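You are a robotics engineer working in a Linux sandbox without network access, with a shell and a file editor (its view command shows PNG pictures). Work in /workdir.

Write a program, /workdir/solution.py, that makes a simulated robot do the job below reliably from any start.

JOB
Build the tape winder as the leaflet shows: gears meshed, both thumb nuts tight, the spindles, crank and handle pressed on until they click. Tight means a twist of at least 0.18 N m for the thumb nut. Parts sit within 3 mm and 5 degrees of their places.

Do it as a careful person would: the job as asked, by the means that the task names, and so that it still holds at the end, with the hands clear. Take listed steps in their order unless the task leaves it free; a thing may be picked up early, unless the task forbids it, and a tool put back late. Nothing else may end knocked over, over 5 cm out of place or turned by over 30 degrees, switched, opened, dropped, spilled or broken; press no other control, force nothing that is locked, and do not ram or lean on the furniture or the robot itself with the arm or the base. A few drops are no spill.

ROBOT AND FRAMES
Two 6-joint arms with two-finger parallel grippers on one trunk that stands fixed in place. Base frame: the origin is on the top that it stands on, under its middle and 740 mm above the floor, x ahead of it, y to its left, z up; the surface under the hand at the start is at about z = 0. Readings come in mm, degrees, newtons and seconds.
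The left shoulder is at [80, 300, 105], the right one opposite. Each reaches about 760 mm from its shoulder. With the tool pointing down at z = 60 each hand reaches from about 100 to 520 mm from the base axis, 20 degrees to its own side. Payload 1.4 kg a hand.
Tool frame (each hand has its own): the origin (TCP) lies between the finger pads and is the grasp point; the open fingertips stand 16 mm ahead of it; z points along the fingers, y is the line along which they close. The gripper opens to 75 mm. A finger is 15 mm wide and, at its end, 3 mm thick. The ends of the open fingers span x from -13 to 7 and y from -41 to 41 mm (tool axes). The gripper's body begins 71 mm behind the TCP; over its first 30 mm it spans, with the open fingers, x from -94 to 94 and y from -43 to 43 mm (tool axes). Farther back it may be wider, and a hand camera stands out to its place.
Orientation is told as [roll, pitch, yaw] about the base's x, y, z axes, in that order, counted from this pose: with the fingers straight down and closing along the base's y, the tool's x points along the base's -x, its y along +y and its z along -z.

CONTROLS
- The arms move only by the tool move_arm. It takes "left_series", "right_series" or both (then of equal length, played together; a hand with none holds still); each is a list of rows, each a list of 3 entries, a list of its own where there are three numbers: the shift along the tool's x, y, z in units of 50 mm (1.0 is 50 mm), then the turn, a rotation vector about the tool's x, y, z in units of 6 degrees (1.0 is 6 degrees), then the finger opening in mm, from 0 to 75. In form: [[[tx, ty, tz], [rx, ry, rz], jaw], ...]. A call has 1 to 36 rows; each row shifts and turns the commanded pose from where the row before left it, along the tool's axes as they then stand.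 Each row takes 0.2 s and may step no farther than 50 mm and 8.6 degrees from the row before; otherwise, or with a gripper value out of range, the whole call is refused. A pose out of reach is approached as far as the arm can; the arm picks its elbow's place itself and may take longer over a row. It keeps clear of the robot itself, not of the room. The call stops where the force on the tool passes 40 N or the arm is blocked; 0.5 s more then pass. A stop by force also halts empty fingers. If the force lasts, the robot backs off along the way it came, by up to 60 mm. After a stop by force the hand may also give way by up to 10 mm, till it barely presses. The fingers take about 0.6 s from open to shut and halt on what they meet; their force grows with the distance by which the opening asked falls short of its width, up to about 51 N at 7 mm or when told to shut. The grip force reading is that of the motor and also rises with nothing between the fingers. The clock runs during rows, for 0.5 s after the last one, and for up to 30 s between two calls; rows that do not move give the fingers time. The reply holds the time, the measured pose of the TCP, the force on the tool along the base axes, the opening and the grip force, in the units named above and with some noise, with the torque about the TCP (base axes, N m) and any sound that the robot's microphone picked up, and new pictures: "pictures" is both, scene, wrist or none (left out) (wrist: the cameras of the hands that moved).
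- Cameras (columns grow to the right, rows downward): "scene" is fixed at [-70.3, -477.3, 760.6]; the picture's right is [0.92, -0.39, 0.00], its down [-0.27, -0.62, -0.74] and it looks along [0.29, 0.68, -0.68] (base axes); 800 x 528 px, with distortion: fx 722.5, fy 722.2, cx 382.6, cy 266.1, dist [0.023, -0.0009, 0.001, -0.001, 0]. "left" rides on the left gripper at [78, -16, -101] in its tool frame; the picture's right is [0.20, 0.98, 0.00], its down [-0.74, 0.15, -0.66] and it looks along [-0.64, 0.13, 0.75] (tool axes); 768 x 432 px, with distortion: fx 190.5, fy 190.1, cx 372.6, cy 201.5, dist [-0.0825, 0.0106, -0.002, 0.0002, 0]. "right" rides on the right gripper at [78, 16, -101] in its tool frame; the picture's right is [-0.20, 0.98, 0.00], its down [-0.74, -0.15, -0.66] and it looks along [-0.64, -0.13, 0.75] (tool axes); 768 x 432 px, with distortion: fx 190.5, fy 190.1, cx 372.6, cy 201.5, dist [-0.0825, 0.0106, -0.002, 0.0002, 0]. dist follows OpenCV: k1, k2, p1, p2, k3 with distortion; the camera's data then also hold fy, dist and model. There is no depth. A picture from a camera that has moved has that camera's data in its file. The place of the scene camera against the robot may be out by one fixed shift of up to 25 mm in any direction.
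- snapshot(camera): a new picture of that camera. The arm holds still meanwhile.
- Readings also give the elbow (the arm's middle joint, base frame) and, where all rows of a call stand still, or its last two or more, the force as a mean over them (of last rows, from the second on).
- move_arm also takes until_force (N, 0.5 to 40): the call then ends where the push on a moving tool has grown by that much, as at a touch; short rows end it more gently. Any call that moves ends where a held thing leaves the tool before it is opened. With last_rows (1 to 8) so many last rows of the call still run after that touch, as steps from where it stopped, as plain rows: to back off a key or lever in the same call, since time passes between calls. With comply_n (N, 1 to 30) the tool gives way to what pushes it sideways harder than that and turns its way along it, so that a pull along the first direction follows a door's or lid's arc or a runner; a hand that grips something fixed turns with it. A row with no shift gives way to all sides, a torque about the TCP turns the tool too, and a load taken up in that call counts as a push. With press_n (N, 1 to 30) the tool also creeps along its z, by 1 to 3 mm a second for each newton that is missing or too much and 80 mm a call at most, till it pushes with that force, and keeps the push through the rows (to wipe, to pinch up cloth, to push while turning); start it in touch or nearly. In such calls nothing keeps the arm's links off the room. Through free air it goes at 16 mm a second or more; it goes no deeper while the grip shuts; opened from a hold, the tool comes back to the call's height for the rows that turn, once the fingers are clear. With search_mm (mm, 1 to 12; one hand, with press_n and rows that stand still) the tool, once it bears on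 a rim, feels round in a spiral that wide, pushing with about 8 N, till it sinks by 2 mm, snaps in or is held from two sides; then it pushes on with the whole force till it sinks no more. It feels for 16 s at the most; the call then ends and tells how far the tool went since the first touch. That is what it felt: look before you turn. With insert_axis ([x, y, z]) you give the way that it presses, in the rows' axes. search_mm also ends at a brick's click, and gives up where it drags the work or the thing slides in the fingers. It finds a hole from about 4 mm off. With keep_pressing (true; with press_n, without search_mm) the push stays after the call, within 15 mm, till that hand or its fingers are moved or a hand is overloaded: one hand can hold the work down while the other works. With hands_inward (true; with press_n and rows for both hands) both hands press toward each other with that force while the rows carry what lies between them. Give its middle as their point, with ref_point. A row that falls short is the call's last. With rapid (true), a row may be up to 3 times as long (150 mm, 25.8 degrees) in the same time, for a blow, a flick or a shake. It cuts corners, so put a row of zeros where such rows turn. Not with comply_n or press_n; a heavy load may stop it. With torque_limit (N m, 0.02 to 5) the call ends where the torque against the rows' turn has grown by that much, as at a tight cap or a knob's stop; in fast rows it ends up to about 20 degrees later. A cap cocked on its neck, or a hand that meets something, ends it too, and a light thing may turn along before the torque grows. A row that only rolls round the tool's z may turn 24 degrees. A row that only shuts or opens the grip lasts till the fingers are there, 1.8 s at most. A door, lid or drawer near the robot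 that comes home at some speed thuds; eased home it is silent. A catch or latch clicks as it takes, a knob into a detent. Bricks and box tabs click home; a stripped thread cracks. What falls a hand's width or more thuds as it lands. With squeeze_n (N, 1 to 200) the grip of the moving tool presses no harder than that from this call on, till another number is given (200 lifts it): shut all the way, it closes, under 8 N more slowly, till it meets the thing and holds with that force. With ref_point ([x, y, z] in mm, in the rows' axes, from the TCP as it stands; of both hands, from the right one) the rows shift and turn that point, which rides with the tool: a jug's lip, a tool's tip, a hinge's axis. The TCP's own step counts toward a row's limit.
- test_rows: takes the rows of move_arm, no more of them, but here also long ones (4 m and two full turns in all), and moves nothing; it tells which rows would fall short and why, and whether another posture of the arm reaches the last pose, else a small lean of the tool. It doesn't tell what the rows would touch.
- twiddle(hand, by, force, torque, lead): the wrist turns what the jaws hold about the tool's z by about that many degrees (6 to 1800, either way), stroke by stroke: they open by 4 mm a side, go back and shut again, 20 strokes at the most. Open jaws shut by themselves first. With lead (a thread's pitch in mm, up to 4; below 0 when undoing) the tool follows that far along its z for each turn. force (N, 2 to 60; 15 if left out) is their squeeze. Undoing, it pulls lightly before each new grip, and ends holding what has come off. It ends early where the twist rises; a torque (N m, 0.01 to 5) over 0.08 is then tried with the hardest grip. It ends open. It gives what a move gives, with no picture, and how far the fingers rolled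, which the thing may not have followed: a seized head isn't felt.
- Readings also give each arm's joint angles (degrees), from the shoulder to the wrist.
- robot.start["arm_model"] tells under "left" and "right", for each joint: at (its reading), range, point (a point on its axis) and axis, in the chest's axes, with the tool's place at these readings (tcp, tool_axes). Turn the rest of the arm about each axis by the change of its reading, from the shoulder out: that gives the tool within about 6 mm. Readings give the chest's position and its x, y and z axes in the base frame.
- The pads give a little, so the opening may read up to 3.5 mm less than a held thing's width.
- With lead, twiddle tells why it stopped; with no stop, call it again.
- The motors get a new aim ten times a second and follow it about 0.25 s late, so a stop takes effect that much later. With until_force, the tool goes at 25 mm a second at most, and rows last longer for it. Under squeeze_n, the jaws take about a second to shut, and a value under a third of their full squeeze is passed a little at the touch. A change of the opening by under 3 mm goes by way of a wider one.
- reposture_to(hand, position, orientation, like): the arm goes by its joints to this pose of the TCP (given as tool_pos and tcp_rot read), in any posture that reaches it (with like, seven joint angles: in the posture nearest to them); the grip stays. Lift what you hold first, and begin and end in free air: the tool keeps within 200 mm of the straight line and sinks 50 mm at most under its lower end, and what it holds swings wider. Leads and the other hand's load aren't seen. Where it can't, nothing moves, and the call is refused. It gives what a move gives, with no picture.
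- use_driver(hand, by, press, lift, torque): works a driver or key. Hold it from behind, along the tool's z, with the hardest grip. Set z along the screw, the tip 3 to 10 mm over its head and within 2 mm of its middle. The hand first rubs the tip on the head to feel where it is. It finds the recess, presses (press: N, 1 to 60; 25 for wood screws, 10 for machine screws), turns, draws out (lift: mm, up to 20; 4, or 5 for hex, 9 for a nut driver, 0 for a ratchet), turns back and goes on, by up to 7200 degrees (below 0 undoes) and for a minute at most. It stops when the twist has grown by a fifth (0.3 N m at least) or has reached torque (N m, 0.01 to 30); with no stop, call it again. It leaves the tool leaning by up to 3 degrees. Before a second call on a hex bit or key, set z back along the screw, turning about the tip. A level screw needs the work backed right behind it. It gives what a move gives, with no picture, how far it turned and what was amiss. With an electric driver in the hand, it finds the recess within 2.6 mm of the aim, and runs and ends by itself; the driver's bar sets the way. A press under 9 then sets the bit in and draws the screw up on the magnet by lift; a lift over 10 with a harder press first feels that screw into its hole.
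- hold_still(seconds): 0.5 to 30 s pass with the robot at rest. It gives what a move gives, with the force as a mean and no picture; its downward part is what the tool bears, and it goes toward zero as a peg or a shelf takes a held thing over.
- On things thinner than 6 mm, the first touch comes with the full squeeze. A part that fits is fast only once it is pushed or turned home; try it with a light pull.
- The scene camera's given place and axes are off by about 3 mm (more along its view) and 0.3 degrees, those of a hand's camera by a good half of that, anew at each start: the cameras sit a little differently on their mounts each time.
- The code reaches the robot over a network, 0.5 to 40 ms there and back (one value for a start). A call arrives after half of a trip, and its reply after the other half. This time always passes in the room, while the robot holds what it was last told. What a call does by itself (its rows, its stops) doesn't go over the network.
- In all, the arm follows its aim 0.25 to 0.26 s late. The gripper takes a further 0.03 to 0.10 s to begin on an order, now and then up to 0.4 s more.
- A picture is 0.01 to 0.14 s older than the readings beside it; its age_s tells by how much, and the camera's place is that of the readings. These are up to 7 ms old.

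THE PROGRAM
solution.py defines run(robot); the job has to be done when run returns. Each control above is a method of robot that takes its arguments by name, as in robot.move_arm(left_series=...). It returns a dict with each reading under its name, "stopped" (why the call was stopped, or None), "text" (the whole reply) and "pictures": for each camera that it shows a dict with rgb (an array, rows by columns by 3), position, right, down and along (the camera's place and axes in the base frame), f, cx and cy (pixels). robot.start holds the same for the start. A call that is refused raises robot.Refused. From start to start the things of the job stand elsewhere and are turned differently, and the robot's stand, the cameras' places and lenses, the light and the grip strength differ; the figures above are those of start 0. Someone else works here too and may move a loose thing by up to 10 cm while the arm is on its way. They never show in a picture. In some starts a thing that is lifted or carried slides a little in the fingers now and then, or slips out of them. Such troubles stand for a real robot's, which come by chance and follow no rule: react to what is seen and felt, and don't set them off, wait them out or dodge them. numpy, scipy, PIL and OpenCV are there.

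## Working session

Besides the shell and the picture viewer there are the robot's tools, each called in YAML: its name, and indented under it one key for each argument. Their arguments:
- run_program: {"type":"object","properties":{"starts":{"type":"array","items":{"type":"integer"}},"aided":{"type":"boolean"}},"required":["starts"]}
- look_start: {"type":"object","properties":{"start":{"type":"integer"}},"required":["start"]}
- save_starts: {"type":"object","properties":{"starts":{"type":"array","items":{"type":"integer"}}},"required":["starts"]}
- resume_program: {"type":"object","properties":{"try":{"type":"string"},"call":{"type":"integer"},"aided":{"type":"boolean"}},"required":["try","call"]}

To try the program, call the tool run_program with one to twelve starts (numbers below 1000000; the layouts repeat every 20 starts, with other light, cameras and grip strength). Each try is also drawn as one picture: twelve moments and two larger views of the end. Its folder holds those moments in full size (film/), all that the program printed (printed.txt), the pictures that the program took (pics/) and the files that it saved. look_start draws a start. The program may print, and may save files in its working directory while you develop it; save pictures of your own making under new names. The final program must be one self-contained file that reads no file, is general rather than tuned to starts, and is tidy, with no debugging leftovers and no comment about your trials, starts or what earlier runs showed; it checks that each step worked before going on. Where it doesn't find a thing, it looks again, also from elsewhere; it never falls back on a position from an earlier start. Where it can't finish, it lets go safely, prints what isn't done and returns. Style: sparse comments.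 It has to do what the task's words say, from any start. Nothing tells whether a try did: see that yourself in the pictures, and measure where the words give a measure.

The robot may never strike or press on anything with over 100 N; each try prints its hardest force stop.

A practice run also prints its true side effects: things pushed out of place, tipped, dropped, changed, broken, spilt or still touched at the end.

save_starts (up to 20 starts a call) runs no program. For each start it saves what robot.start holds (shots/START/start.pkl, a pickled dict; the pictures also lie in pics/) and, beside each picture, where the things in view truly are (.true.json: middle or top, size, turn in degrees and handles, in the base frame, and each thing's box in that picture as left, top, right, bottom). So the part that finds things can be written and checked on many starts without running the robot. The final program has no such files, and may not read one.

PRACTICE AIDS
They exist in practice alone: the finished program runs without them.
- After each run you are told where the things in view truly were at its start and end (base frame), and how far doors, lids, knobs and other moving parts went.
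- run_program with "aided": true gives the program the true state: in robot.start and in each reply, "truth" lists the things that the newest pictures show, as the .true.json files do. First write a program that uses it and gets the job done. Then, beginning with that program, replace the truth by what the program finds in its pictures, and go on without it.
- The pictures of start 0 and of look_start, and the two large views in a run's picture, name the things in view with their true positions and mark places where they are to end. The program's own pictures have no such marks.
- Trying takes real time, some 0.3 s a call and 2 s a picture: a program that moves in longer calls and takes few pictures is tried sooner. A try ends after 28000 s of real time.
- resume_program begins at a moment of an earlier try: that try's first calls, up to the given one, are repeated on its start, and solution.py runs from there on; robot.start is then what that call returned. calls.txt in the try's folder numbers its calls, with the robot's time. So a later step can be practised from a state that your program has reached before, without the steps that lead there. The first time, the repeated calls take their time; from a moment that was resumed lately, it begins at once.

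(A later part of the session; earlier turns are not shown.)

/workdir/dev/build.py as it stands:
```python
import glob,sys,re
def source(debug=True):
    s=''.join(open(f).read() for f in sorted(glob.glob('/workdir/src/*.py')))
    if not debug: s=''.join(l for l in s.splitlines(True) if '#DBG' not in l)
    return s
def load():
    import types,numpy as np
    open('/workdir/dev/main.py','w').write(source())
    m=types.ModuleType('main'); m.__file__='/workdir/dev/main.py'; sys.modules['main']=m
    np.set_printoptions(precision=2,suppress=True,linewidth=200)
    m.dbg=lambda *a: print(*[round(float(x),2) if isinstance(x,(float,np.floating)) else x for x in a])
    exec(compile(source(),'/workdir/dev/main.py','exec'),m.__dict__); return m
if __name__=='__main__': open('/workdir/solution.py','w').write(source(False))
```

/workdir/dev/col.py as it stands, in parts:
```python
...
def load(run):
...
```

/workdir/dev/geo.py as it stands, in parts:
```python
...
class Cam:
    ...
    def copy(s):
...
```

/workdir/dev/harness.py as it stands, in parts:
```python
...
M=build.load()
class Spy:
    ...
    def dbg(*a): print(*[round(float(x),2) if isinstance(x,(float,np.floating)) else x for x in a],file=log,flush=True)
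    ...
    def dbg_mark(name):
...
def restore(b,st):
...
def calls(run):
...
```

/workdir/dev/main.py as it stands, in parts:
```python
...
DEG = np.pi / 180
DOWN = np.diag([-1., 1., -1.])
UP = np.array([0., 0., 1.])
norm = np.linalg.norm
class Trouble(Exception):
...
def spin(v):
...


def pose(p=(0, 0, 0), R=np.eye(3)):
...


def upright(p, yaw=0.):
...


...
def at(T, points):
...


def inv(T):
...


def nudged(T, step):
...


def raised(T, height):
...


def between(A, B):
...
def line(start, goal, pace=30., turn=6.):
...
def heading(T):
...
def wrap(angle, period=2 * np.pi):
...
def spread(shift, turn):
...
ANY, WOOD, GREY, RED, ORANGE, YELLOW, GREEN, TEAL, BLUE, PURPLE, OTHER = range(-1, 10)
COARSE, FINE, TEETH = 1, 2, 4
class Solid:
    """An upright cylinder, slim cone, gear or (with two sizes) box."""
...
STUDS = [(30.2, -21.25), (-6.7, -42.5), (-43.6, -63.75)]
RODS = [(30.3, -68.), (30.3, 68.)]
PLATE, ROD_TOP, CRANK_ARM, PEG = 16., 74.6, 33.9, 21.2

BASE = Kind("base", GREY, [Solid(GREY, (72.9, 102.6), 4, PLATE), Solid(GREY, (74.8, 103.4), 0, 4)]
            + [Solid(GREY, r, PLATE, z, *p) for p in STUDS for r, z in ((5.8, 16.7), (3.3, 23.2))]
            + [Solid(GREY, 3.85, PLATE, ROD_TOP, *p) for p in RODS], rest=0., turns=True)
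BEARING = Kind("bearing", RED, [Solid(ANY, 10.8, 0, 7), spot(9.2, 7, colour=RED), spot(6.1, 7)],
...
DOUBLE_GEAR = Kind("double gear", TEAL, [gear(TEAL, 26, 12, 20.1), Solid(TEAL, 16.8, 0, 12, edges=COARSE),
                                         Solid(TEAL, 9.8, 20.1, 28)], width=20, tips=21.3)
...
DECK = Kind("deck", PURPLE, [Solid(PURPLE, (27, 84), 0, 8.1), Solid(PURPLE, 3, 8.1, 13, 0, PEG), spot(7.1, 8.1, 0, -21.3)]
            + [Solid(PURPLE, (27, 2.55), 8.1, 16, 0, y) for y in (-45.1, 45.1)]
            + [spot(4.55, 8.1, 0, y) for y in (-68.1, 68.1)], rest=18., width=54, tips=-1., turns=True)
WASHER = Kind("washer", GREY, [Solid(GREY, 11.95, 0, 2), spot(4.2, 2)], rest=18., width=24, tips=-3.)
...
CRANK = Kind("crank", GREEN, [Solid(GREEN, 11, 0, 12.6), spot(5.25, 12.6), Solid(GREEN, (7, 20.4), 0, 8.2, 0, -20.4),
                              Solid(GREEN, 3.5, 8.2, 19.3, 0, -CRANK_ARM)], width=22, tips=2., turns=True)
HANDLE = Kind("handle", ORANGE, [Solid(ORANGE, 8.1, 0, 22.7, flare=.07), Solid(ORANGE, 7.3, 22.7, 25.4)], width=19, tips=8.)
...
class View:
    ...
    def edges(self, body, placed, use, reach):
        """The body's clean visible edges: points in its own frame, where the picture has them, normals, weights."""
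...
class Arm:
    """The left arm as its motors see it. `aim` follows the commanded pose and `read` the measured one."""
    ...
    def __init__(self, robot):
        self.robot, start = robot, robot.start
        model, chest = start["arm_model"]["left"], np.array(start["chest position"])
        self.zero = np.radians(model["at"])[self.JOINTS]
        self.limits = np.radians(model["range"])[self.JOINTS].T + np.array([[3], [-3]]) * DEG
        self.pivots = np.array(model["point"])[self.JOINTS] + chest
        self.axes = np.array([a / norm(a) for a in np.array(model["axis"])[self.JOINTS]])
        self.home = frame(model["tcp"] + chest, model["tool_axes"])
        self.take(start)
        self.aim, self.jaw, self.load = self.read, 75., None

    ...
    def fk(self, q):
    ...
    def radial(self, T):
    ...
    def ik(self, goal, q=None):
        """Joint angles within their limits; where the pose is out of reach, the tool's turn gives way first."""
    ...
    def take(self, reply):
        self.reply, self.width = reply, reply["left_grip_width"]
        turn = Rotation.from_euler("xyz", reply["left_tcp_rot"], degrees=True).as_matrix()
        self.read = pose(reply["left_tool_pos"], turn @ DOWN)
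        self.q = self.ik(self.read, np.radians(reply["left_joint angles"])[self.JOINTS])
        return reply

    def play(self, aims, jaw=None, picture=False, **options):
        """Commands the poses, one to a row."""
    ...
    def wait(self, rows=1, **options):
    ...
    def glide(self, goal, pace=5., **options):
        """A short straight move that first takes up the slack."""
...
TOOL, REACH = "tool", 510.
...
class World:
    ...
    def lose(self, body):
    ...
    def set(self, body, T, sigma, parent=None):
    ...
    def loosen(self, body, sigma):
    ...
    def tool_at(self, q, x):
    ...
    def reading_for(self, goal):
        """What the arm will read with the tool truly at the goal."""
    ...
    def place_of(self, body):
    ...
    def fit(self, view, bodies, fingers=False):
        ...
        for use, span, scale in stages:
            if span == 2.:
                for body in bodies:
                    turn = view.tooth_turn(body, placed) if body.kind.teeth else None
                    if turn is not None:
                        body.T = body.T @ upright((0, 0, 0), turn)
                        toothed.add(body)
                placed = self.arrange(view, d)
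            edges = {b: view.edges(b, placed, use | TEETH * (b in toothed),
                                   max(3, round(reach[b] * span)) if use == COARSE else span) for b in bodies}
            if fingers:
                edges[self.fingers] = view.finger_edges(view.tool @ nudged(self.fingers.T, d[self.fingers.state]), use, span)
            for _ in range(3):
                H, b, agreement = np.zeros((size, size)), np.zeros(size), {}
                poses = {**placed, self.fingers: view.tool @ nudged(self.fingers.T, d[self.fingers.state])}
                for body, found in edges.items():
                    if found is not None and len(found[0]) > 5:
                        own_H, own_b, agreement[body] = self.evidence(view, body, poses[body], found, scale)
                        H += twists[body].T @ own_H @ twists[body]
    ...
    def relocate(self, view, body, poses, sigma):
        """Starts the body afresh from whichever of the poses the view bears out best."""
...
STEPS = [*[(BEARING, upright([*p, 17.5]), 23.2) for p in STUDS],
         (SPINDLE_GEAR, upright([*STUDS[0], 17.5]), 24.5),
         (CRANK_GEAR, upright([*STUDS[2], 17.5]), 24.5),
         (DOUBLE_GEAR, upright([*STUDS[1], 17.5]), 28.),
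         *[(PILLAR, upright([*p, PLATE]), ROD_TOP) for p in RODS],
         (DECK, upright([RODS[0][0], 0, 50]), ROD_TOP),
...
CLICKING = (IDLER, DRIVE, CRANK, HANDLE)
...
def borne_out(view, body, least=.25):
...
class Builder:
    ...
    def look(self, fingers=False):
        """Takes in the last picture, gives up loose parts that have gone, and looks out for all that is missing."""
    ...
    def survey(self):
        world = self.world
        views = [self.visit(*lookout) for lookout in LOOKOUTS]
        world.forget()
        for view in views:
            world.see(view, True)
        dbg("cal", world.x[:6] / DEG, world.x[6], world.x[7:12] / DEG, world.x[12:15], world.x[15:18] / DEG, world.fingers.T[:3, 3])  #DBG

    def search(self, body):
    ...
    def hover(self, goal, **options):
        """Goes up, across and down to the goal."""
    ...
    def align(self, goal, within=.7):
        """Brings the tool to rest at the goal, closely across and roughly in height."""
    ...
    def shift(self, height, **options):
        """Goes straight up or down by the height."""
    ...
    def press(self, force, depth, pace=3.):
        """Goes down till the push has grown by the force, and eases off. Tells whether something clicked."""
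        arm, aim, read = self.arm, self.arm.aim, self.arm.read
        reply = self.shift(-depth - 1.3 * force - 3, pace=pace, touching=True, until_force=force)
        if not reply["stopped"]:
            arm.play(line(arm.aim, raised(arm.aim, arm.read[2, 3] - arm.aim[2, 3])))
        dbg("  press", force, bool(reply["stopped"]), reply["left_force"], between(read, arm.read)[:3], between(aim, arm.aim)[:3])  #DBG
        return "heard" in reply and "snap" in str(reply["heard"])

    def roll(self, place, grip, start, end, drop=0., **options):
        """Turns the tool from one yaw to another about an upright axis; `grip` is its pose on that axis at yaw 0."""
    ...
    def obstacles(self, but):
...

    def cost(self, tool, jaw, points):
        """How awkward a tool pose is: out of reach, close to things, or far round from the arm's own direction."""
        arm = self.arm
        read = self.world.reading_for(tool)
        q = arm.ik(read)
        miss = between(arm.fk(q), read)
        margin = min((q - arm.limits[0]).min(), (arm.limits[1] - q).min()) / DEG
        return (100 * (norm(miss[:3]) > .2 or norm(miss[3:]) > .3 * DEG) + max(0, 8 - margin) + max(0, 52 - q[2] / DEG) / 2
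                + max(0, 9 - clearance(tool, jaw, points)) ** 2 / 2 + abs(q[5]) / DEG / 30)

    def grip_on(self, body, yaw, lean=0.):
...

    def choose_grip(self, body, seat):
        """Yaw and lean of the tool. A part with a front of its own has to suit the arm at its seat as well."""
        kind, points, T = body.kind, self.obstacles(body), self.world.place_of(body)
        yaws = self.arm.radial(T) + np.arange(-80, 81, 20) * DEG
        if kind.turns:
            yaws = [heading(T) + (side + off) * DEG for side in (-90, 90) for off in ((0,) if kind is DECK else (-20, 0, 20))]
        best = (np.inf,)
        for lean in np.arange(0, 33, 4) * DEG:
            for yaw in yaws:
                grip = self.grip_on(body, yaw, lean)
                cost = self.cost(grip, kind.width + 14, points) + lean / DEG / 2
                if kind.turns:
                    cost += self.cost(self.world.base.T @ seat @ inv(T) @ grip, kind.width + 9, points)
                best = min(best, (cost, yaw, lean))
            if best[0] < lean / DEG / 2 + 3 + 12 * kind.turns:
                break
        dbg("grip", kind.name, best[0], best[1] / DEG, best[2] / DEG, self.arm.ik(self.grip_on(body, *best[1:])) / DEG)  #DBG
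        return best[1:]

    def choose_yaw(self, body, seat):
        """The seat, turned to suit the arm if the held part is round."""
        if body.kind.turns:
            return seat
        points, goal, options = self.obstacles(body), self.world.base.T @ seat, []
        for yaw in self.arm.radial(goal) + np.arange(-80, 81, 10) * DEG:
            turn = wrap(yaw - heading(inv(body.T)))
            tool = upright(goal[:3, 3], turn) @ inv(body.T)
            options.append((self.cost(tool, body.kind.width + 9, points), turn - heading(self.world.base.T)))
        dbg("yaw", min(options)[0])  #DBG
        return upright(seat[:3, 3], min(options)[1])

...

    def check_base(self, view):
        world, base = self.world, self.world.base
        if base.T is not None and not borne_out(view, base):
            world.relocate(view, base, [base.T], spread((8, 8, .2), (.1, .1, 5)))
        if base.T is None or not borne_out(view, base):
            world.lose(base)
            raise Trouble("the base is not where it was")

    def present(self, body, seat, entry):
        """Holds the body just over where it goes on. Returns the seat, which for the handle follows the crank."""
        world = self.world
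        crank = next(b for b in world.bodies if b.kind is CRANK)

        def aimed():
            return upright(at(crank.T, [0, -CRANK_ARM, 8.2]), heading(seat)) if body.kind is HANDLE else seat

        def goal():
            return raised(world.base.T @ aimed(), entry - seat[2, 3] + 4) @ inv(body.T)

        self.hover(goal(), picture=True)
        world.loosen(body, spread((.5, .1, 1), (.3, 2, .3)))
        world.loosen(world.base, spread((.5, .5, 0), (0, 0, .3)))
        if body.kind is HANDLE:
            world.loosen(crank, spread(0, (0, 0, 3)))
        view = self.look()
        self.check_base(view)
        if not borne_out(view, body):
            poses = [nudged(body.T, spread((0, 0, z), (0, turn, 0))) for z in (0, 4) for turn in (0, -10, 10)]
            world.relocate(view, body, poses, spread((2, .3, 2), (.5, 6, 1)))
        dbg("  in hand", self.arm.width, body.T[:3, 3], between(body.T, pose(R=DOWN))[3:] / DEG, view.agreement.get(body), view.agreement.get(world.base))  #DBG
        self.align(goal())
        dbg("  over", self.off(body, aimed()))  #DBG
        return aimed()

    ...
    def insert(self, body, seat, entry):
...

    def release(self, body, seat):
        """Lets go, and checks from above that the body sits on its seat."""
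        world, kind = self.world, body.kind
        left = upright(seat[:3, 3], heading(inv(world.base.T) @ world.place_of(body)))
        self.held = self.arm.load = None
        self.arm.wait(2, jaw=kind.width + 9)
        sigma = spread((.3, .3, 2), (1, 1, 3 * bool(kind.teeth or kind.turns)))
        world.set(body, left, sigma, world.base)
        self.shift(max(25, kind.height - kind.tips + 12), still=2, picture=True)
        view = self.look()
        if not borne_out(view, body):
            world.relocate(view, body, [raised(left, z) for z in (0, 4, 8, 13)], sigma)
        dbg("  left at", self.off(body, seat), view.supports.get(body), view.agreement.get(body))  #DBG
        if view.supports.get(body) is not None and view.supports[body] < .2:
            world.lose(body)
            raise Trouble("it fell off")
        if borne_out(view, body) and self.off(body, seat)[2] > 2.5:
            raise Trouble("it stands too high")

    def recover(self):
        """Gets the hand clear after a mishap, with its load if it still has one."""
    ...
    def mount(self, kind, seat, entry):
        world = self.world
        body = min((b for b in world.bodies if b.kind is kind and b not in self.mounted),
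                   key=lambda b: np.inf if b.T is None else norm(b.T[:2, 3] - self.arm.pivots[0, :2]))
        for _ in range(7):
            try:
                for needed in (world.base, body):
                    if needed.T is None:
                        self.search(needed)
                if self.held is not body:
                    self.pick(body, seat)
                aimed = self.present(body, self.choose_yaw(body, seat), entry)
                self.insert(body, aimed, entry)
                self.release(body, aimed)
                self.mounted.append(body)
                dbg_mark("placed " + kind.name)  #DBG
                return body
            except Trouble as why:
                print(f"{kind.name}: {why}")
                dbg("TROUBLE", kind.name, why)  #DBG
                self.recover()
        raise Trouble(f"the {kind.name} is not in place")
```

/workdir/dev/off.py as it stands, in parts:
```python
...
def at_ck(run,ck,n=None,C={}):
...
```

run_program:
  starts: [42]

```text
start 42: the program ran to its end; ended at 130 s after 120 calls; force stops 0; side effects: none; picture: runs/012_start42/film.png
truly, at the start (base frame, mm): winder base middle [305.0, 200.0, 38.0], turned -90.0 degrees; ball bearing middle [239.0, 17.0, 19.0], turned -90.0 degrees; ball bearing middle [239.0, -45.0, 19.0], turned -90.0 degrees; ball bearing middle [239.0, -107.0, 19.0], turned -90.0 degrees; crank gear middle [271.0, 506.0, 28.0], turned -89.0 degrees; double gear middle [273.0, 386.0, 23.0], turned -89.0 degrees; spindle gear middle [346.0, 383.0, 32.0], turned -89.0 degrees; cassette deck middle [415.0, 449.0, 26.0], turned -89.0 degrees; pillar middle [401.0, 17.0, 26.0], turned -90.0 degrees; washer middle [293.0, 17.0, 19.0], turned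 -90.0 degrees; pillar middle [401.0, -45.0, 26.0], turned -90.0 degrees; washer middle [293.0, -45.0, 19.0], turned -90.0 degrees; thumb nut middle [347.0, 17.0, 16.0], turned -90.0 degrees; thumb nut middle [347.0, -45.0, 16.0], turned -90.0 degrees; drive spindle middle [293.0, -107.0, 20.0], turned -90.0 degrees; idler spindle middle [347.0, -107.0, 20.0], turned -90.0 degrees
truly, at the end (base frame, mm): winder base middle [305.0, 200.0, 38.0], turned -90.0 degrees; ball bearing middle [239.0, 17.0, 19.0], turned -90.0 degrees; ball bearing middle [239.0, -45.0, 19.0], turned -90.0 degrees; ball bearing middle [239.0, -107.0, 19.0], turned -90.0 degrees; crank gear middle [271.0, 506.0, 28.0], turned -89.0 degrees; double gear middle [273.0, 386.0, 23.0], turned -89.0 degrees; spindle gear middle [346.0, 383.0, 32.0], turned -89.0 degrees; cassette deck middle [415.0, 449.0, 26.0], turned -89.0 degrees; pillar middle [401.0, 17.0, 26.0], turned -90.0 degrees; washer middle [293.0, 17.0, 19.0], turned -90.0 degrees; pillar middle [401.0, -45.0, 26.0], turned -90.0 degrees; washer middle [293.0, -45.0, 19.0], turned -90.0 degrees; thumb nut middle [347.0, 17.0, 16.0], turned -90.0 degrees; thumb nut middle [347.0, -45.0, 16.0], turned -90.0 degrees; drive spindle middle [293.0, -107.0, 20.0], turned -90.0 degrees; idler spindle middle [347.0, -107.0, 20.0], turned -90.0 degrees
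```

```bash
cd /workdir; cat runs/012_start42/out.txt
```

```text
-110 [-0.2, -0.1, -0.5, -0.2, -0.2, -0.7, -2.7] None [1.3, -1.4, -0.5] [-0.08, -0.23, -0.04]
-95 [-0.8, -0.7, -0.6, -0.8, -0.7, -0.6, -2.8] None [1.4, -0.9, -0.4] [-0.07, -0.23, -0.01]
-80 [-0.4, -0.8, -0.5, -0.8, -0.4, -0.6, -2.7] None [0.3, -0.5, -0.7] [-0.11, -0.18, 0.01]
-65 [-0.6, -0.3, -0.5, -0.7, -0.7, -0.7, -2.7] None [1.1, -0.4, -1.8] [-0.09, -0.23, -0.01]
-50 [-0.6, -0.3, -0.5, -0.3, -0.3, -0.5, -2.8] None [0.3, -0.2, 0.3] [-0.09, -0.2, 0.02]
-35 [-0.5, -0.5, -0.4, -0.2, -0.3, -0.1, -2.8] None [-2.1, -0.2, -3.0] [-0.11, -0.31, 0.05]
-20 [-1.2, -0.6, -0.5, -0.4, -0.4, -0.6, -2.7] None [1.9, -1.0, 0.4] [-0.05, -0.23, -0.01]
0 [-0.7, -0.4, -0.3, -0.5, -0.2, -0.2, -2.7] None [-0.5, -0.7, -2.3] [-0.08, -0.23, 0.03]
20 [-0.7, -0.5, -0.9, -0.6, -0.9, -0.6, -2.9] None [-1.3, 1.1, -1.0] [-0.09, -0.21, -0.02]
35 [-0.4, -0.8, -0.8, -0.4, -0.8, -0.6, -2.7] None [0.6, -0.5, -1.1] [-0.08, -0.26, 0.0]
50 [-0.3, -0.6, -0.4, -0.5, -0.7, -0.4, -2.7] None [2.6, -0.9, 0.6] [-0.07, -0.17, 0.01]
65 [-0.3, -0.4, -0.6, -0.7, -0.8, -0.5, -2.8] None [-1.3, 0.0, -2.7] [-0.11, -0.24, 0.04]
80 [-0.3, -0.4, -0.1, -0.4, -0.3, -0.1, -2.8] None [0.8, 0.2, -0.2] [-0.1, -0.24, -0.03]
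95 [-0.5, -0.2, -0.1, -0.4, -0.7, -0.5, -2.7] None [-0.9, -0.2, -1.8] [-0.1, -0.28, -0.02]
110 [-0.2, 0.3, -0.4, -0.3, -0.7, -0.5, -2.7] None [0.7, 0.4, -0.2] [-0.08, -0.2, -0.01]
```

```bash
cd /workdir; cat > solution.py <<'E'
import sys; sys.path.insert(0,'/workdir/dev')
from harness import *
from main import *
def run(robot):
    a=Arm(robot); f=open('out.txt','w')
    for q1,q2,q3,q6 in ((52,20,70,0),(52,30,60,0),(52,40,48,0),(52,48,38,0),(52,48,38,-75),(52,52,40,-75),(62,48,38,-75),(62,48,38,75),(62,55,25,0)):
        out=[]
        for q4 in (72,75,78,81,84,87):
            X=a.fk(np.radians([q1,q2,q3,q4,90,q6])); r=a.play(line(a.aim,X,20,6)+[X])
            out.append(round(a.q[3]/DEG-q4,1))
            if out[-1]<-2.2 or r['stopped']: break
        print(q1,q2,q3,q6,[float(x) for x in out],r['stopped'],a.q/DEG,r['left_tool_pos'],r['left_force'],r['left_torque'],file=f,flush=True)
        if q2==52: cv2.imwrite('side.png',robot.snapshot(camera='scene')['pictures']['scene']['rgb'][...,::-1])
        a.play(line(a.aim,a.fk(np.radians([q1,q2-3,q3,72,90,q6])),20,6))
E
```

```text
(no output)
```

run_program:
  starts: [42]

```text
start 42: the program ran to its end; ended at 63 s after 53 calls; force stops 0; side effects: none; picture: runs/013_start42/film.png
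truly, at the start (base frame, mm): winder base middle [305.0, 200.0, 38.0], turned -90.0 degrees; ball bearing middle [239.0, 17.0, 19.0], turned -90.0 degrees; ball bearing middle [239.0, -45.0, 19.0], turned -90.0 degrees; ball bearing middle [239.0, -107.0, 19.0], turned -90.0 degrees; crank gear middle [271.0, 506.0, 28.0], turned -89.0 degrees; double gear middle [273.0, 386.0, 23.0], turned -89.0 degrees; spindle gear middle [346.0, 383.0, 32.0], turned -89.0 degrees; cassette deck middle [415.0, 449.0, 26.0], turned -89.0 degrees; pillar middle [401.0, 17.0, 26.0], turned -90.0 degrees; washer middle [293.0, 17.0, 19.0], turned -90.0 degrees; pillar middle [401.0, -45.0, 26.0], turned -90.0 degrees; washer middle [293.0, -45.0, 19.0], turned -90.0 degrees; thumb nut middle [347.0, 17.0, 16.0], turned -90.0 degrees; thumb nut middle [347.0, -45.0, 16.0], turned -90.0 degrees; drive spindle middle [293.0, -107.0, 20.0], turned -90.0 degrees; idler spindle middle [347.0, -107.0, 20.0], turned -90.0 degrees
truly, at the end (base frame, mm): winder base middle [305.0, 200.0, 38.0], turned -90.0 degrees; ball bearing middle [239.0, 17.0, 19.0], turned -90.0 degrees; ball bearing middle [239.0, -45.0, 19.0], turned -90.0 degrees; ball bearing middle [239.0, -107.0, 19.0], turned -90.0 degrees; crank gear middle [271.0, 506.0, 28.0], turned -89.0 degrees; double gear middle [273.0, 386.0, 23.0], turned -89.0 degrees; spindle gear middle [346.0, 383.0, 32.0], turned -89.0 degrees; cassette deck middle [415.0, 449.0, 26.0], turned -89.0 degrees; pillar middle [401.0, 17.0, 26.0], turned -90.0 degrees; washer middle [293.0, 17.0, 19.0], turned -90.0 degrees; pillar middle [401.0, -45.0, 26.0], turned -90.0 degrees; washer middle [293.0, -45.0, 19.0], turned -90.0 degrees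; thumb nut middle [347.0, 17.0, 16.0], turned -90.0 degrees; thumb nut middle [347.0, -45.0, 16.0], turned -90.0 degrees; drive spindle middle [293.0, -107.0, 20.0], turned -90.0 degrees; idler spindle middle [347.0, -107.0, 20.0], turned -90.0 degrees
```

```bash
cd /workdir; cat runs/013_start42/out.txt
```

```text
52 20 70 0 [-0.5, -0.7, -0.1, 0.0, -0.3, -3.0] None [51.96 19.76 70.02 84.02 90.   -0.04] [267.3, 35.2, 170.8] [-1.2, 1.3, -2.7] [-0.25, -0.17, 0.0]
52 30 60 0 [-1.0, -1.0, -0.9, -0.9, -1.2, -3.9] None [51.77 29.36 60.78 83.06 89.77 -0.32] [294.5, 1.7, 150.7] [-2.2, 2.3, -2.4] [-0.28, -0.23, -0.03]
52 40 48 0 [-1.6, -1.1, -0.9, -1.1, -2.2, -5.0] None [51.94 39.38 48.79 82.03 89.96 -0.25] [324.0, -37.0, 132.6] [-3.4, 4.8, -4.4] [-0.37, -0.28, -0.02]
52 48 38 0 [-1.1, -0.7, -1.4, -1.3, -4.3] None [51.86 48.02 37.57 79.71 89.87 -0.13] [352.8, -73.3, 116.7] [-2.5, 4.3, -2.4] [-0.37, -0.22, -0.05]
52 48 38 -75 [-0.0, 0.5, 0.2, -1.6, -3.9] None [ 52.09  49.02  37.81  80.09  89.87 -74.91] [402.8, -71.7, 114.8] [0.7, -1.5, -1.6] [-0.36, -0.2, 0.02]
52 52 40 -75 [0.3, -0.1, 0.9, -1.5, -4.2] None [ 52.02  52.5   38.94  79.82  89.85 -74.98] [401.5, -69.2, 80.2] [1.0, -2.0, -0.8] [-0.36, -0.24, 0.0]
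62 48 38 -75 [0.2, -0.6, -0.2, -0.0, -2.7] None [ 61.78  48.72  37.24  81.28  89.86 -75.03] [333.8, -121.2, 119.3] [-3.3, 6.4, -4.0] [-0.29, -0.18, 0.01]
62 48 38 75 [5.1, 1.9, -2.4] None [ 62.02  54.15  22.56  75.64  94.72 -54.81] [359.9, -159.1, 152.8] [-0.8, 1.9, -0.9] [-0.05, 0.04, 0.0]
62 55 25 0 [0.5, -3.3] None [  64.21   48.37   35.55   71.69   92.58 -115.  ] [350.6, -192.6, 156.6] [-2.2, 4.3, -1.7] [0.03, -0.04, -0.01]
```

```bash
cd /workdir; python3 - <<'E'
import sys; sys.path.insert(0,'/workdir/dev')
from off import *
from main import *
b,_=at_ck('010_start42',209); w=b.world; a=b.arm; a.limits=a.limits+np.array([[-15],[15]])*DEG
print(w.x[:6]/DEG,w.x[6],w.x[7:12]/DEG)
for q in ([15,10,88,84.3,90,0],[51.96,19.76,70.02,84.02,90,-.04],[51.77,29.36,60.78,83.06,89.77,-.32],[51.94,39.38,48.79,82.03,89.96,-.25],[51.86,48.02,37.57,79.71,89.87,-.13],[52.02,52.5,38.94,79.82,89.85,-74.98],[61.78,48.72,37.24,81.28,89.86,-75.03]):
    q=np.radians(q); x=w.x.copy(); x[18:]=0; T=w.tool_at(q,x); print(q/DEG,a.ik(T,q)/DEG,between(a.fk(q),T)/spread(1,1))
C=calls('010_start42')
for n in (2,210,214,215): a.take(C[n][2]); print(n,C[n][2]['left_joint angles'],a.q/DEG)
print(a.pivots,a.home)
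E
grep -h "^cal" runs/*/log.txt | cut -c1-110
```

```text
[ 0.19  0.88 -0.32  5.47 -0.16  0.48] -1.8414997115467218 [ 0.14 -1.18  0.34  0.55  1.15]
[15.  10.  88.  84.3 90.   0. ] [15.55 10.03 88.89 89.57 90.23  0.91] [-24.67   4.19   3.11   1.93   5.89   0.33]
[51.96 19.76 70.02 84.02 90.   -0.04] [52.92 20.35 71.   89.26 90.85  1.22] [-18.12  17.14  -3.85   5.87   3.52   0.34]
[51.77 29.36 60.78 83.06 89.77 -0.32] [52.59 29.98 61.83 88.26 90.62  0.8 ] [-18.18  17.47  -5.02   5.91   3.59   0.34]
[51.94 39.38 48.79 82.03 89.96 -0.25] [52.66 39.98 50.02 87.15 90.84  0.71] [-18.22  17.97  -7.42   5.96   3.63   0.33]
[51.86 48.02 37.57 79.71 89.87 -0.13] [52.51 48.5  39.12 84.69 90.78  0.67] [-18.34  18.37 -10.65   5.99   3.72   0.31]
[ 52.02  52.5   38.94  79.82  89.85 -74.98] [ 52.57  53.1   40.32  84.84  90.72 -74.17] [-17.88  19.29 -11.4    6.02   3.65   0.34]
[ 61.78  48.72  37.24  81.28  89.86 -75.03] [ 62.46  49.45  38.7   86.28  90.85 -74.17] [-14.52  20.84 -14.46   6.74   2.62   0.33]
2 [47.9, 30.8, 0.0, 66.6, 82.4, 90.2, 3.1] [47.94 30.76 66.68 82.37 90.22  3.05]
210 [52.7, 52.0, 0.0, 42.1, 79.5, 89.2, -75.4] [ 52.76  52.06  41.93  79.61  89.29 -75.37]
214 [52.3, 52.2, 0.0, 40.2, 80.0, 89.0, -76.1] [ 52.29  52.27  40.11  80.06  88.98 -76.06]
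215 [52.3, 50.2, 0.0, 48.2, 76.4, 89.1, -76.0] [ 52.27  50.16  48.2   76.38  89.15 -76.  ]
[[ 60.1 300.   64.1]
 [ 80.1 299.8 105. ]
 [192.6 298.8 343.9]
 [444.8 296.5 343.5]
 [483.5 296.2 269. ]
 [443.6 296.3 234.2]] [[ -1.    -0.    -0.01 398.3 ]
 [ -0.     1.    -0.01 295.4 ]
 [  0.01  -0.01  -1.   103.6 ]
 [  0.     0.     0.     1.  ]]
cal [ 1.07  1.11  1.37 -0.01 -0.42  2.61] 6.12 [-0.11 -1.59  0.04  0.51  0.58] [ 0.5  -0.94  1.07] [-0.13 -0.3
cal [ 0.98  1.04  1.38 -0.04 -0.47  2.56] 6.28 [-0.11 -1.54  0.05  0.55  0.6 ] [ 0.48 -1.05  1.13] [-0.16 -0.3
cal [ 0.13  0.35 -0.04 -3.32  1.15 -2.53] 5.97 [ 0.03 -0.43  0.17  0.37  0.43] [ 0.01 -0.04  0.01] [ 0.01 -0.4
cal [ 1.18  0.94  1.77 -0.28 -0.47  2.78] 6.87 [-0.2  -1.58  0.07  0.5   0.63] [-0.76 -1.15  1.79] [-0.32 -0.4
cal [ 0.27 -0.05 -0.37 -2.87  1.2  -2.41] 4.02 [ 0.08 -0.34  0.32  0.42  0.42] [-0.6   1.61  1.47] [ 0.05 -0.4
cal [ 0.64  0.05  0.59 -2.02  0.86 -1.25] 5.01 [ 0.02 -0.58  0.1   0.42  0.52] [2.23 0.32 1.43] [-0.1  -0.33 -
cal [-0.56  0.62  1.83  3.72 -0.35  0.53] 5.26 [ 0.17 -1.15  0.22  0.46  0.71] [-0.19 -0.08  0.44] [-0.19 -0.1
```

```bash
cd /workdir; python3 - <<'E'
p='src/b_parts.py'; s=open(p).read()
s=s.replace('''[Solid(GREY, (72.9, 102.6), 4, PLATE), Solid(GREY, (74.8, 103.4), 0, 4)]
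            + [Solid(GREY, r, PLATE, z, *p) for p in STUDS for r, z in ((5.8, 16.7), (3.3, 23.2))]
            + [Solid(GREY, 3.85, PLATE, ROD_TOP, *p) for p in RODS]''','''[Solid(GREY, (72.45, 102.3), 7.9, PLATE), Solid(GREY, (74.7, 104.8), 4.1, 7.9)]
            + [Solid(GREY, r, PLATE, z, *p, flare) for p in STUDS for r, z, flare in ((5.8, 16.6, 0), (4, 23, -.16))]
            + [Solid(GREY, 3.88, PLATE, ROD_TOP, *p) for p in RODS]''').replace('16., 74.6, 33.9','16., 74.2, 33.9')
open(p,'w').write(s)

p='src/d_arm.py'; s=open(p).read()
s=s.replace('''        self.take(start)
''','''        self.sounds = []
        self.take(start)
''').replace('''        self.reply, self.width = reply, reply["left_grip_width"]
''','''        self.reply, self.width = reply, reply["left_grip_width"]
        self.sounds += [str(reply["heard"])] if "heard" in reply else []
''')
open(p,'w').write(s)

p='src/e_world.py'; s=open(p).read()
s=s.replace('''            edges = {b: view.edges(b, placed, use | TEETH * (b in toothed),
                                   max(3, round(reach[b] * span)) if use == COARSE else span) for b in bodies}
''','''            edges = {b: view.edges(b, placed, use | TEETH * (b in toothed), max(3, round(reach[b] * span))
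                                   if use == COARSE else span * (1.5 if b is self.base else 1)) for b in bodies}
''')
open(p,'w').write(s)

p='src/f_job.py'; s=open(p).read()
s=s.replace('''        dbg("cal",''','''        self.arm.limits[1, 3] -= max(0, world.x[3] - .5 * DEG)  # the wrist meets its stop that much sooner
        dbg("cal",''')
s=s.replace('''        """Goes down till the push has grown by the force, and eases off. Tells whether something clicked."""''','''        """Goes down till the push has grown by the force, and eases off."""''')
s=s.replace('''        return "heard" in reply and "snap" in str(reply["heard"])
''','')
s=s.replace('''    def cost(self, tool, jaw, points):
        """How awkward a tool pose is: out of reach, close to things, or far round from the arm's own direction."""
        arm = self.arm
        read = self.world.reading_for(tool)
''','''    def cost(self, tool, jaw, points, headroom):
        """How awkward a tool pose is: out of reach, close to things, or far round from the arm's own direction."""
        arm = self.arm
        read = self.world.reading_for(raised(tool, headroom + 10))
''')
s=s.replace('''        return (100 * (norm(miss[:3]) > .2 or norm(miss[3:]) > .3 * DEG) + max(0, 8 - margin) + max(0, 52 - q[2] / DEG) / 2
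''','''        return (20 * norm(miss / spread(1, 1)) + 2 * max(0, 4 - margin) + max(0, 55 - q[2] / DEG) / 2
''')
a=s.index('    def choose_grip'); b=s.index('    def check_base')
s=s[:a]+'''    def choose_grip(self, body, seat, entry):
        """Yaw and lean of the tool, to suit the arm both where the part lies and at its seat."""
        kind, points, T = body.kind, self.obstacles(body), self.world.place_of(body)
        goal = self.world.base.T @ seat
        yaws = self.arm.radial(T) + np.arange(-80, 81, 20) * DEG
        if kind.turns:
            yaws = [heading(T) + (side + off) * DEG for side in (-90, 90) for off in ((0,) if kind is DECK else (-20, 0, 20))]
        best = (np.inf,)
        for lean in np.arange(0, 33, 4) * DEG:
            for yaw in yaws:
                grip = self.grip_on(body, yaw, lean)
                there = goal if kind.turns else upright(goal[:3, 3], heading(T) + self.arm.radial(goal) - yaw)
                cost = (self.cost(grip, kind.width + 14, points, kind.height - kind.tips + 5) + lean / DEG / 2
                        + self.cost(there @ inv(T) @ grip, kind.width + 9, points, entry - seat[2, 3] + 4))
                best = min(best, (cost, yaw, lean))
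            if best[0] < lean / DEG / 2 + 3 + 12 * kind.turns:
                break
        dbg("grip", kind.name, best[0], best[1] / DEG, best[2] / DEG, self.arm.ik(self.grip_on(body, *best[1:])) / DEG)  #DBG
        return best[1:]

    def choose_yaw(self, body, seat, entry, tried):
        """The seat, turned to suit the arm if the held part is round, and to give a fresh view after a miss."""
        if body.kind.turns:
            return seat
        points, goal, options = self.obstacles(body), self.world.base.T @ seat, []
        for yaw in self.arm.radial(goal) + np.arange(-80, 81, 10) * DEG:
            turn = wrap(yaw - heading(inv(body.T)))
            tool = upright(goal[:3, 3], turn) @ inv(body.T)
            stale = sum(max(0, 1 - abs(wrap(yaw - old))) * 5 for old in tried)
            options.append((self.cost(tool, body.kind.width + 9, points, entry - seat[2, 3] + 4) + stale, yaw, turn))
        _, yaw, turn = min(options)
        dbg("yaw", min(options)[0])  #DBG
        tried.append(yaw)
        return upright(seat[:3, 3], turn - heading(self.world.base.T))

    # One part

    def pick(self, body, seat, entry):
        world, arm, kind = self.world, self.arm, body.kind
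        yaw, lean = self.choose_grip(body, seat, entry)
        rise = kind.height - kind.tips + 5
        for extra in (25, 0) if body.rough else (0,):
            self.hover(raised(self.grip_on(body, yaw, lean), rise + extra), jaw=kind.width + 14, picture=True)
            world.loosen(body, spread((1, 1, .1), 0))
            expected = body.T
            view = self.look()
            if body.T is None or norm((body.T - expected)[:3, 3]) > 15 or not borne_out(view, body, .15):
                if body.T is not None and not body.rough:
                    world.lose(body)
                raise Trouble("it is not where it was")
        grip = self.grip_on(body, yaw, lean)
        self.align(raised(grip, rise), 1.)
        self.shift(grip[2, 3] + 1 - world.tool()[2, 3])
        for _ in range(4):
            left = between(world.tool(), grip)[:3]
            dbg("  at grip", left)  #DBG
            aside = left[:2] * .7 * (norm(left[:2]) > 1.8)
            if left[2] > -.8 and not aside.any():
                break
            arm.play([nudged(arm.aim, np.r_[aside, np.clip(left[2], -4, 0), 0, 0, 0])] * 2)
        arm.wait(2, jaw=0, picture=True, squeeze_n=200)
        if abs(arm.width + 1 - kind.width) > 3.5:
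            world.lose(body)
            raise Trouble("the fingers missed it")
        place = world.tool() @ self.centred(body)
        if body.parent is None:
            body.T[:2, 3] = place[:2, 3]
            world.loosen(body, spread((1, 1, .2), (.5, .5, 0)))
            self.look()
        if body.T is None:
            body.T = place
        world.set(body, self.centred(body), spread((.4, .15, .5), (.5, 1, .5)), TOOL)
        self.held, arm.load = body, kind.width
        dbg("  held", arm.width, arm.reply["left_grasp_force"], body.T[:3, 3], "was", (inv(world.tool()) @ place)[:3, 3])  #DBG
        self.shift(14)

    def centred(self, body):
        """The body's pose on the tool once the fingers have shut on it."""
        T = inv(self.world.tool()) @ self.world.place_of(body)
        T[1, 3] = self.world.fingers.T[1, 3]
        return T

'''+s[b:]
a=s.index('    def present'); b=s.index('    def release')
s=s[:a]+'''    def poised(self, body, seat, height):
        """The tool's pose with the held body that high over the seat."""
        return raised(self.world.base.T @ seat, height) @ inv(body.T)

    def present(self, body, seat, travel):
        """Holds the body just over where it goes on. Returns the seat, which for the handle follows the crank."""
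        world = self.world
        crank = next(b for b in world.bodies if b.kind is CRANK)

        def aimed():
            return upright([*at(crank.T, [0, -CRANK_ARM, 0])[:2], seat[2, 3]], heading(seat)) if body.kind is HANDLE else seat

        self.hover(self.poised(body, aimed(), travel + 4), picture=True)
        world.loosen(body, spread((.5, .1, 1), (.3, 2, .3)))
        world.loosen(world.base, spread((.5, .5, 0), (0, 0, .3)))
        if body.kind is HANDLE:
            world.loosen(crank, spread(0, (0, 0, 3)))
        view = self.look()
        self.check_base(view)
        if not borne_out(view, body):
            poses = [nudged(body.T, spread((0, 0, z), (0, turn, 0))) for z in (0, 4) for turn in (0, -10, 10)]
            world.relocate(view, body, poses, spread((2, .3, 2), (.5, 6, 1)))
        dbg("  in hand", self.arm.width, body.T[:3, 3], between(body.T, pose(R=DOWN))[3:] / DEG, view.agreement.get(body), view.agreement.get(world.base))  #DBG
        return aimed()

    def mesh(self, body, seat):
        """Twists the gear to and fro under a light push till its teeth drop between those of both neighbours."""
        world = self.world
        yaw, way = heading(world.place_of(body)), -np.sign(self.arm.q[5] + 1e-6)
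        self.arm.glide(world.reading_for(self.poised(body, seat, 7.5)), pace=2.5, touching=True, still=2)
        for turn in np.array([8] * 5 + [-8] * 8 + [8] * 3) * way * DEG:
            off = self.off(body, seat)
            dbg("  mesh", off)  #DBG
            if off[2] < 5.5 or norm(off[:2]) > 3.5:
                break
            place = at(world.base.T @ seat, [0, 0, min(off[2], 9.5) - 3.5])
            self.roll(place, inv(body.T), yaw, yaw + turn, touching=True, still=2)
            yaw += turn

    def push_home(self, body, seat, travel):
        """Presses the body down, harder if it sticks on the way. Tells whether it got home."""
        kind, sounds = body.kind, self.arm.sounds
        sounds.clear()
        home = 9 if kind is WASHER else min(5, .62 * travel)
        for force in (6, 8, 11, 16, 24) if kind in CLICKING else (6, 8, 11):
            left = self.off(body, seat)[2]
            self.press(force, max(left, 0), 4. if left > 20 else 2.5)
            left = self.off(body, seat)[2]
            dbg("  in", self.off(body, seat), *sounds)  #DBG
            if any("snap" in sound for sound in sounds) if kind in CLICKING else left < (home if force > 6 else home - 2.5):
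                return True
            if force > 6 and left > max(travel - 2, home + .8):
                return False
        return left < .5

    def insert(self, body, seat, travel, miss):
        """Tries the seat, then points round it that lie that far off."""
        for k in range(5):
            aside = np.r_[spin(UP * (k * np.pi / 2 + miss))[:2, 0] * miss * (k > 0), 0, 0, 0, 0]
            if k:
                self.shift(travel + 6 - self.off(body, seat)[2])
            self.align(self.poised(body, nudged(seat, aside), travel + 4))
            dbg("  over", self.off(body, seat), aside[:2])  #DBG
            if body.kind is DOUBLE_GEAR:
                self.mesh(body, seat)
            if self.push_home(body, seat, travel):
                return
            if not miss:
                break
        raise Trouble("it does not go on")

'''+s[b:]
a=s.index('        for _ in range(7):\n            try:')
s=s[:a]+'''        travel, tried = entry - seat[2, 3], []
        for _ in range(10):
            try:
                for needed in (world.base, body):
                    if needed.T is None:
                        self.search(needed)
                if self.held is not body:
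                    self.pick(body, seat, entry)
                miss = (0, 1.6, 2.8)[len(tried) % 3]
                aimed = self.present(body, self.choose_yaw(body, seat, entry, tried), travel)
                self.insert(body, aimed, travel, miss)
                self.release(body, aimed)
                self.mounted.append(body)
                dbg_mark("placed " + kind.name)  #DBG
                return body
            except Trouble as why:
                print(f"{kind.name}: {why}")
                dbg("TROUBLE", kind.name, why)  #DBG
                self.recover()
        raise Trouble(f"the {kind.name} is not in place")
'''
s=s.replace('''        if body.kind.turns:
            return seat
        points, goal, options''','''        if body.kind.turns:
            tried.append(0.)
            return seat
        points, goal, options''')
open(p,'w').write(s)
E
cat > dev/replay.py <<'E'
"""Feeds a recorded run to the present code, keeping in step at pictures and presses."""
import sys; sys.path.insert(0,'/workdir/dev')
from off import *
from main import *
class End(BaseException): pass
class Tape:
    Refused=RuntimeError
    def __init__(s,run,n=0): s.C=calls(run); s.start=pickle.load(open(f'/workdir/runs/{run}/start.pkl','rb')); s.n=n; s.last=s.start
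    def move_arm(s,**kw):
        typ=lambda k:'pic' if k.get('pictures')=='wrist' else 'press' if 'until_force' in k else ''
        n=s.n+1
        if typ(kw)=='pic':
            while n in s.C and typ(s.C[n][1])!='pic': n+=1
        elif typ(kw)=='press':
            while n in s.C and typ(s.C[n][1])=='': n+=1
        if n not in s.C: raise End
        if typ(s.C[n][1])==typ(kw): s.n=n; s.last=s.C[n][2]
        return s.last
def builder(run,ck=None):
    t=Tape(run,ck or 0); b=Builder(t); M.dbg_mark=lambda x:print('==',x,t.n)
    if ck: restore(b,pickle.load(open(f'/workdir/runs/{run}/ck/{ck:03d}.pkl','rb'))); b.arm.take(t.C[ck][2])
    return b
if __name__=='__main__':
    b=builder(sys.argv[1]); steps=eval(sys.argv[2]) if len(sys.argv)>2 else range(17)
    try:
        b.survey()
        for i in steps: b.mount(*STEPS[i])
    except End: pass
    w=b.world; print('cal',w.x[:6]/DEG,w.x[6],w.x[7:12]/DEG,'base',w.base.T[:3,3],heading(w.base.T)/DEG)
E
(python3 dev/replay.py 010_start41 'range(3)' > /tmp/a.txt 2>&1 & python3 dev/replay.py 010_start42 'range(4)' > /tmp/b.txt 2>&1; wait); for f in /tmp/a.txt /tmp/b.txt; do grep -v "align\|at grip\|^found\|press\|^yaw" $f | sed 's/  */ /g' | cut -c1-130| head -36; tail -1 $f; done
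```

```text
cal [ 0.5 -0.35 0.79 -2.05 0.82 -1.24] 5.44 [ 0.05 -0.41 0.27 0.41 0.48] [2.37 0.25 1.47] [-0.15 -0.37 -0.08] [-0.37 0.29 -0.19]
grip bearing 8.64 -57.41 12.0 [ 57.4 14.59 108.47 44.95 90. -0.01]
 held 19.9 54.8 [ 1.16 0.28 16.96] was [ 1.1 0.17 16.95]
 in hand 19.9 [ 1.12 0.28 17.21] [ 0.18 -0.41 57.73] 0.38 0.88
 over [ 0.64 0.35 10.18 0.22 0.27 -30.05] [0. 0.]
 in [ -1.27 0.08 -0.9 0.17 0.46 -30.15]
 left at [ -0.02 0.02 -0.29 0.04 -0.06 -30.15] 1.0 0.64
== placed bearing 18
grip bearing 0.69 -62.35 0.0 [62.34 38.14 74.79 67.06 90. -0.01]
 held 20.2 55.5 [-0.29 0.26 16.66] was [-0.46 0.24 16.62]
 in hand 20.1 [-0.26 0.26 16.99] [-0.19 0.08 62.67] 0.41 0.9
 over [ 1.46 0.16 9.55 0.12 -0.1 -9.82] [0. 0.]
 in [-0.3 0.68 -0.47 0.03 0.31 -9.72]
 left at [ 0.03 -0.01 -0.17 -0.04 -0.1 -9.72] 1.0 0.57
== placed bearing 27
grip bearing 2.55 -146.37 0.0 [ 71.76 47.25 59.22 73.53 90. -74.61]
bearing: it is not where it was
TROUBLE bearing it is not where it was
grip bearing 2.49 -146.1 0.0 [ 71.62 43.98 64.93 71.08 90. -74.48]
bearing: it is not where it was
TROUBLE bearing it is not where it was
grip bearing 2.49 -146.11 0.0 [ 71.63 43.98 64.94 71.08 90. -74.48]
bearing: it is not where it was
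TROUBLE bearing it is not where it was
grip bearing 2.49 -146.11 0.0 [ 71.63 43.99 64.94 71.08 90. -74.48]
bearing: it is not where it was
TROUBLE bearing it is not where it was
grip bearing 2.49 -146.11 0.0 [ 71.63 43.99 64.94 71.08 90. -74.48]
bearing: it is not where it was
TROUBLE bearing it is not where it was
grip bearing 2.49 -146.11 0.0 [ 71.63 43.99 64.93 71.08 90. -74.48]
bearing: it is not where it was
TROUBLE bearing it is not where it was
grip bearing 2.49 -146.11 0.0 [ 71.63 44. 64.92 71.08 90. -74.48]
bearing: it is not where it was
TROUBLE bearing it is not where it was
cal [ 0.78 -0.22 -0.41 -1.15  1.   -1.2 ] 1.6453927913082529 [ 0.05 -0.39  0.32  0.47  0.62] base [307.86 200.38   0.05] -0.5090683996484306
gone spindle gear 2
cal [-0.85 0.15 2.24 3.49 -0.3 0.65] 5.95 [ 0.17 -1.12 0.44 0.47 0.63] [-0.18 -0.14 0.45] [-0.18 -0.09 -0.09] [-0.27 0.04 -0.13]
grip bearing 10.22 -61.16 16.0 [ 61.15 8.49 116.14 39.36 90. 0. ]
 held 20.4 54.7 [ 1.86 0.02 16.46] was [ 1.56 -0.17 16.45]
 in hand 20.4 [ 1.94 0.03 16.88] [-0.27 -0.51 61.02] 0.56 0.91
 over [-0.73 -0.3 9.54 -0.04 0.22 0.01] [0. 0.]
 in [-1.08 -0.03 -0.63 -0.08 0.53 0.04]
 left at [-0.02 0. -0.02 -0.03 -0.07 0.04] 1.0 0.69
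== placed bearing 19
grip bearing 0.38 -65.56 0.0 [65.55 35.83 78.62 65.55 90.01 0. ]
 held 20.4 55.0 [ 1.4 -0. 15.42] was [ 1.18 -0.19 15.39]
 in hand 20.4 [ 1.22 -0.01 15.1 ] [-0.28 0.97 65.96] 0.35 0.94
 over [ 0.6 -0.12 8.87 -0.05 -0.12 -0.16] [0. 0.]
 in [-0.33 -0.14 0.53 -0.02 0.09 -0.26]
gone spindle gear 2
 left at [-0.04 -0.04 -0.62 -0.11 0.11 -0.26] 1.0 0.66
== placed bearing 35
grip bearing 1.96 -9.01 0.0 [64.2 45.39 62.5 72.12 90.01 55.2 ]
 held 20.0 54.9 [ 1.16 0.03 17.02] was [ 0.9 0.08 17.01]
 in hand 20.0 [ 0.97 0.03 16.75] [-0.36 0.37 48.67] 0.57 0.93
 over [-0.28 -0.27 11.43 -0.31 0.19 0.18] [0. 0.]
 in [-0.29 0.45 0.01 -0.19 0.33 0.18]
 left at [-0.03 0. -0.49 -0.03 0.02 0.18] 1.0 0.66
== placed bearing 45
grip spindle gear 0.06 24.61 0.0 [-24.61 9.99 109.62 60.38 90.01 0. ]
 held 10.5 54.8 [ 0.58 0.02 39.9 ] was [ 1.47 -0.49 38.65]
 in hand 10.5 [ 0.44 0.01 40.49] [ 0.12 0.71 -21.79] 0.84 0.95
 over [-0.52 -0.93 10.02 0.31 0.55 0.35] [0. 0.]
 in [-0.81 1.56 2.71 0.07 0.22 0.15]
 in [-1.09 0.95 2.19 0.25 0.57 0.06]
 relocate spindle gear [np.float64(0.05), np.float64(0.37), np.float64(0.26), np.float64(0.42)]
 left at [-0.12 -0.16 11.61 0.58 -0.05 7.74] 0.83 0.51
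spindle gear: it stands too high
TROUBLE spindle gear it stands too high
grip spindle gear 0.08 -25.87 0.0 [ 25.9 11.98 104.34 63.68 90.01 0.04]
spindle gear: the fingers missed it
cal [ 0.66  0.67 -0.35  5.6  -0.19  0.44] -2.556439093766015 [ 0.18 -1.16  0.41  0.58  1.07] base [278.28 196.79   0.17] -0.41711720718979084
```

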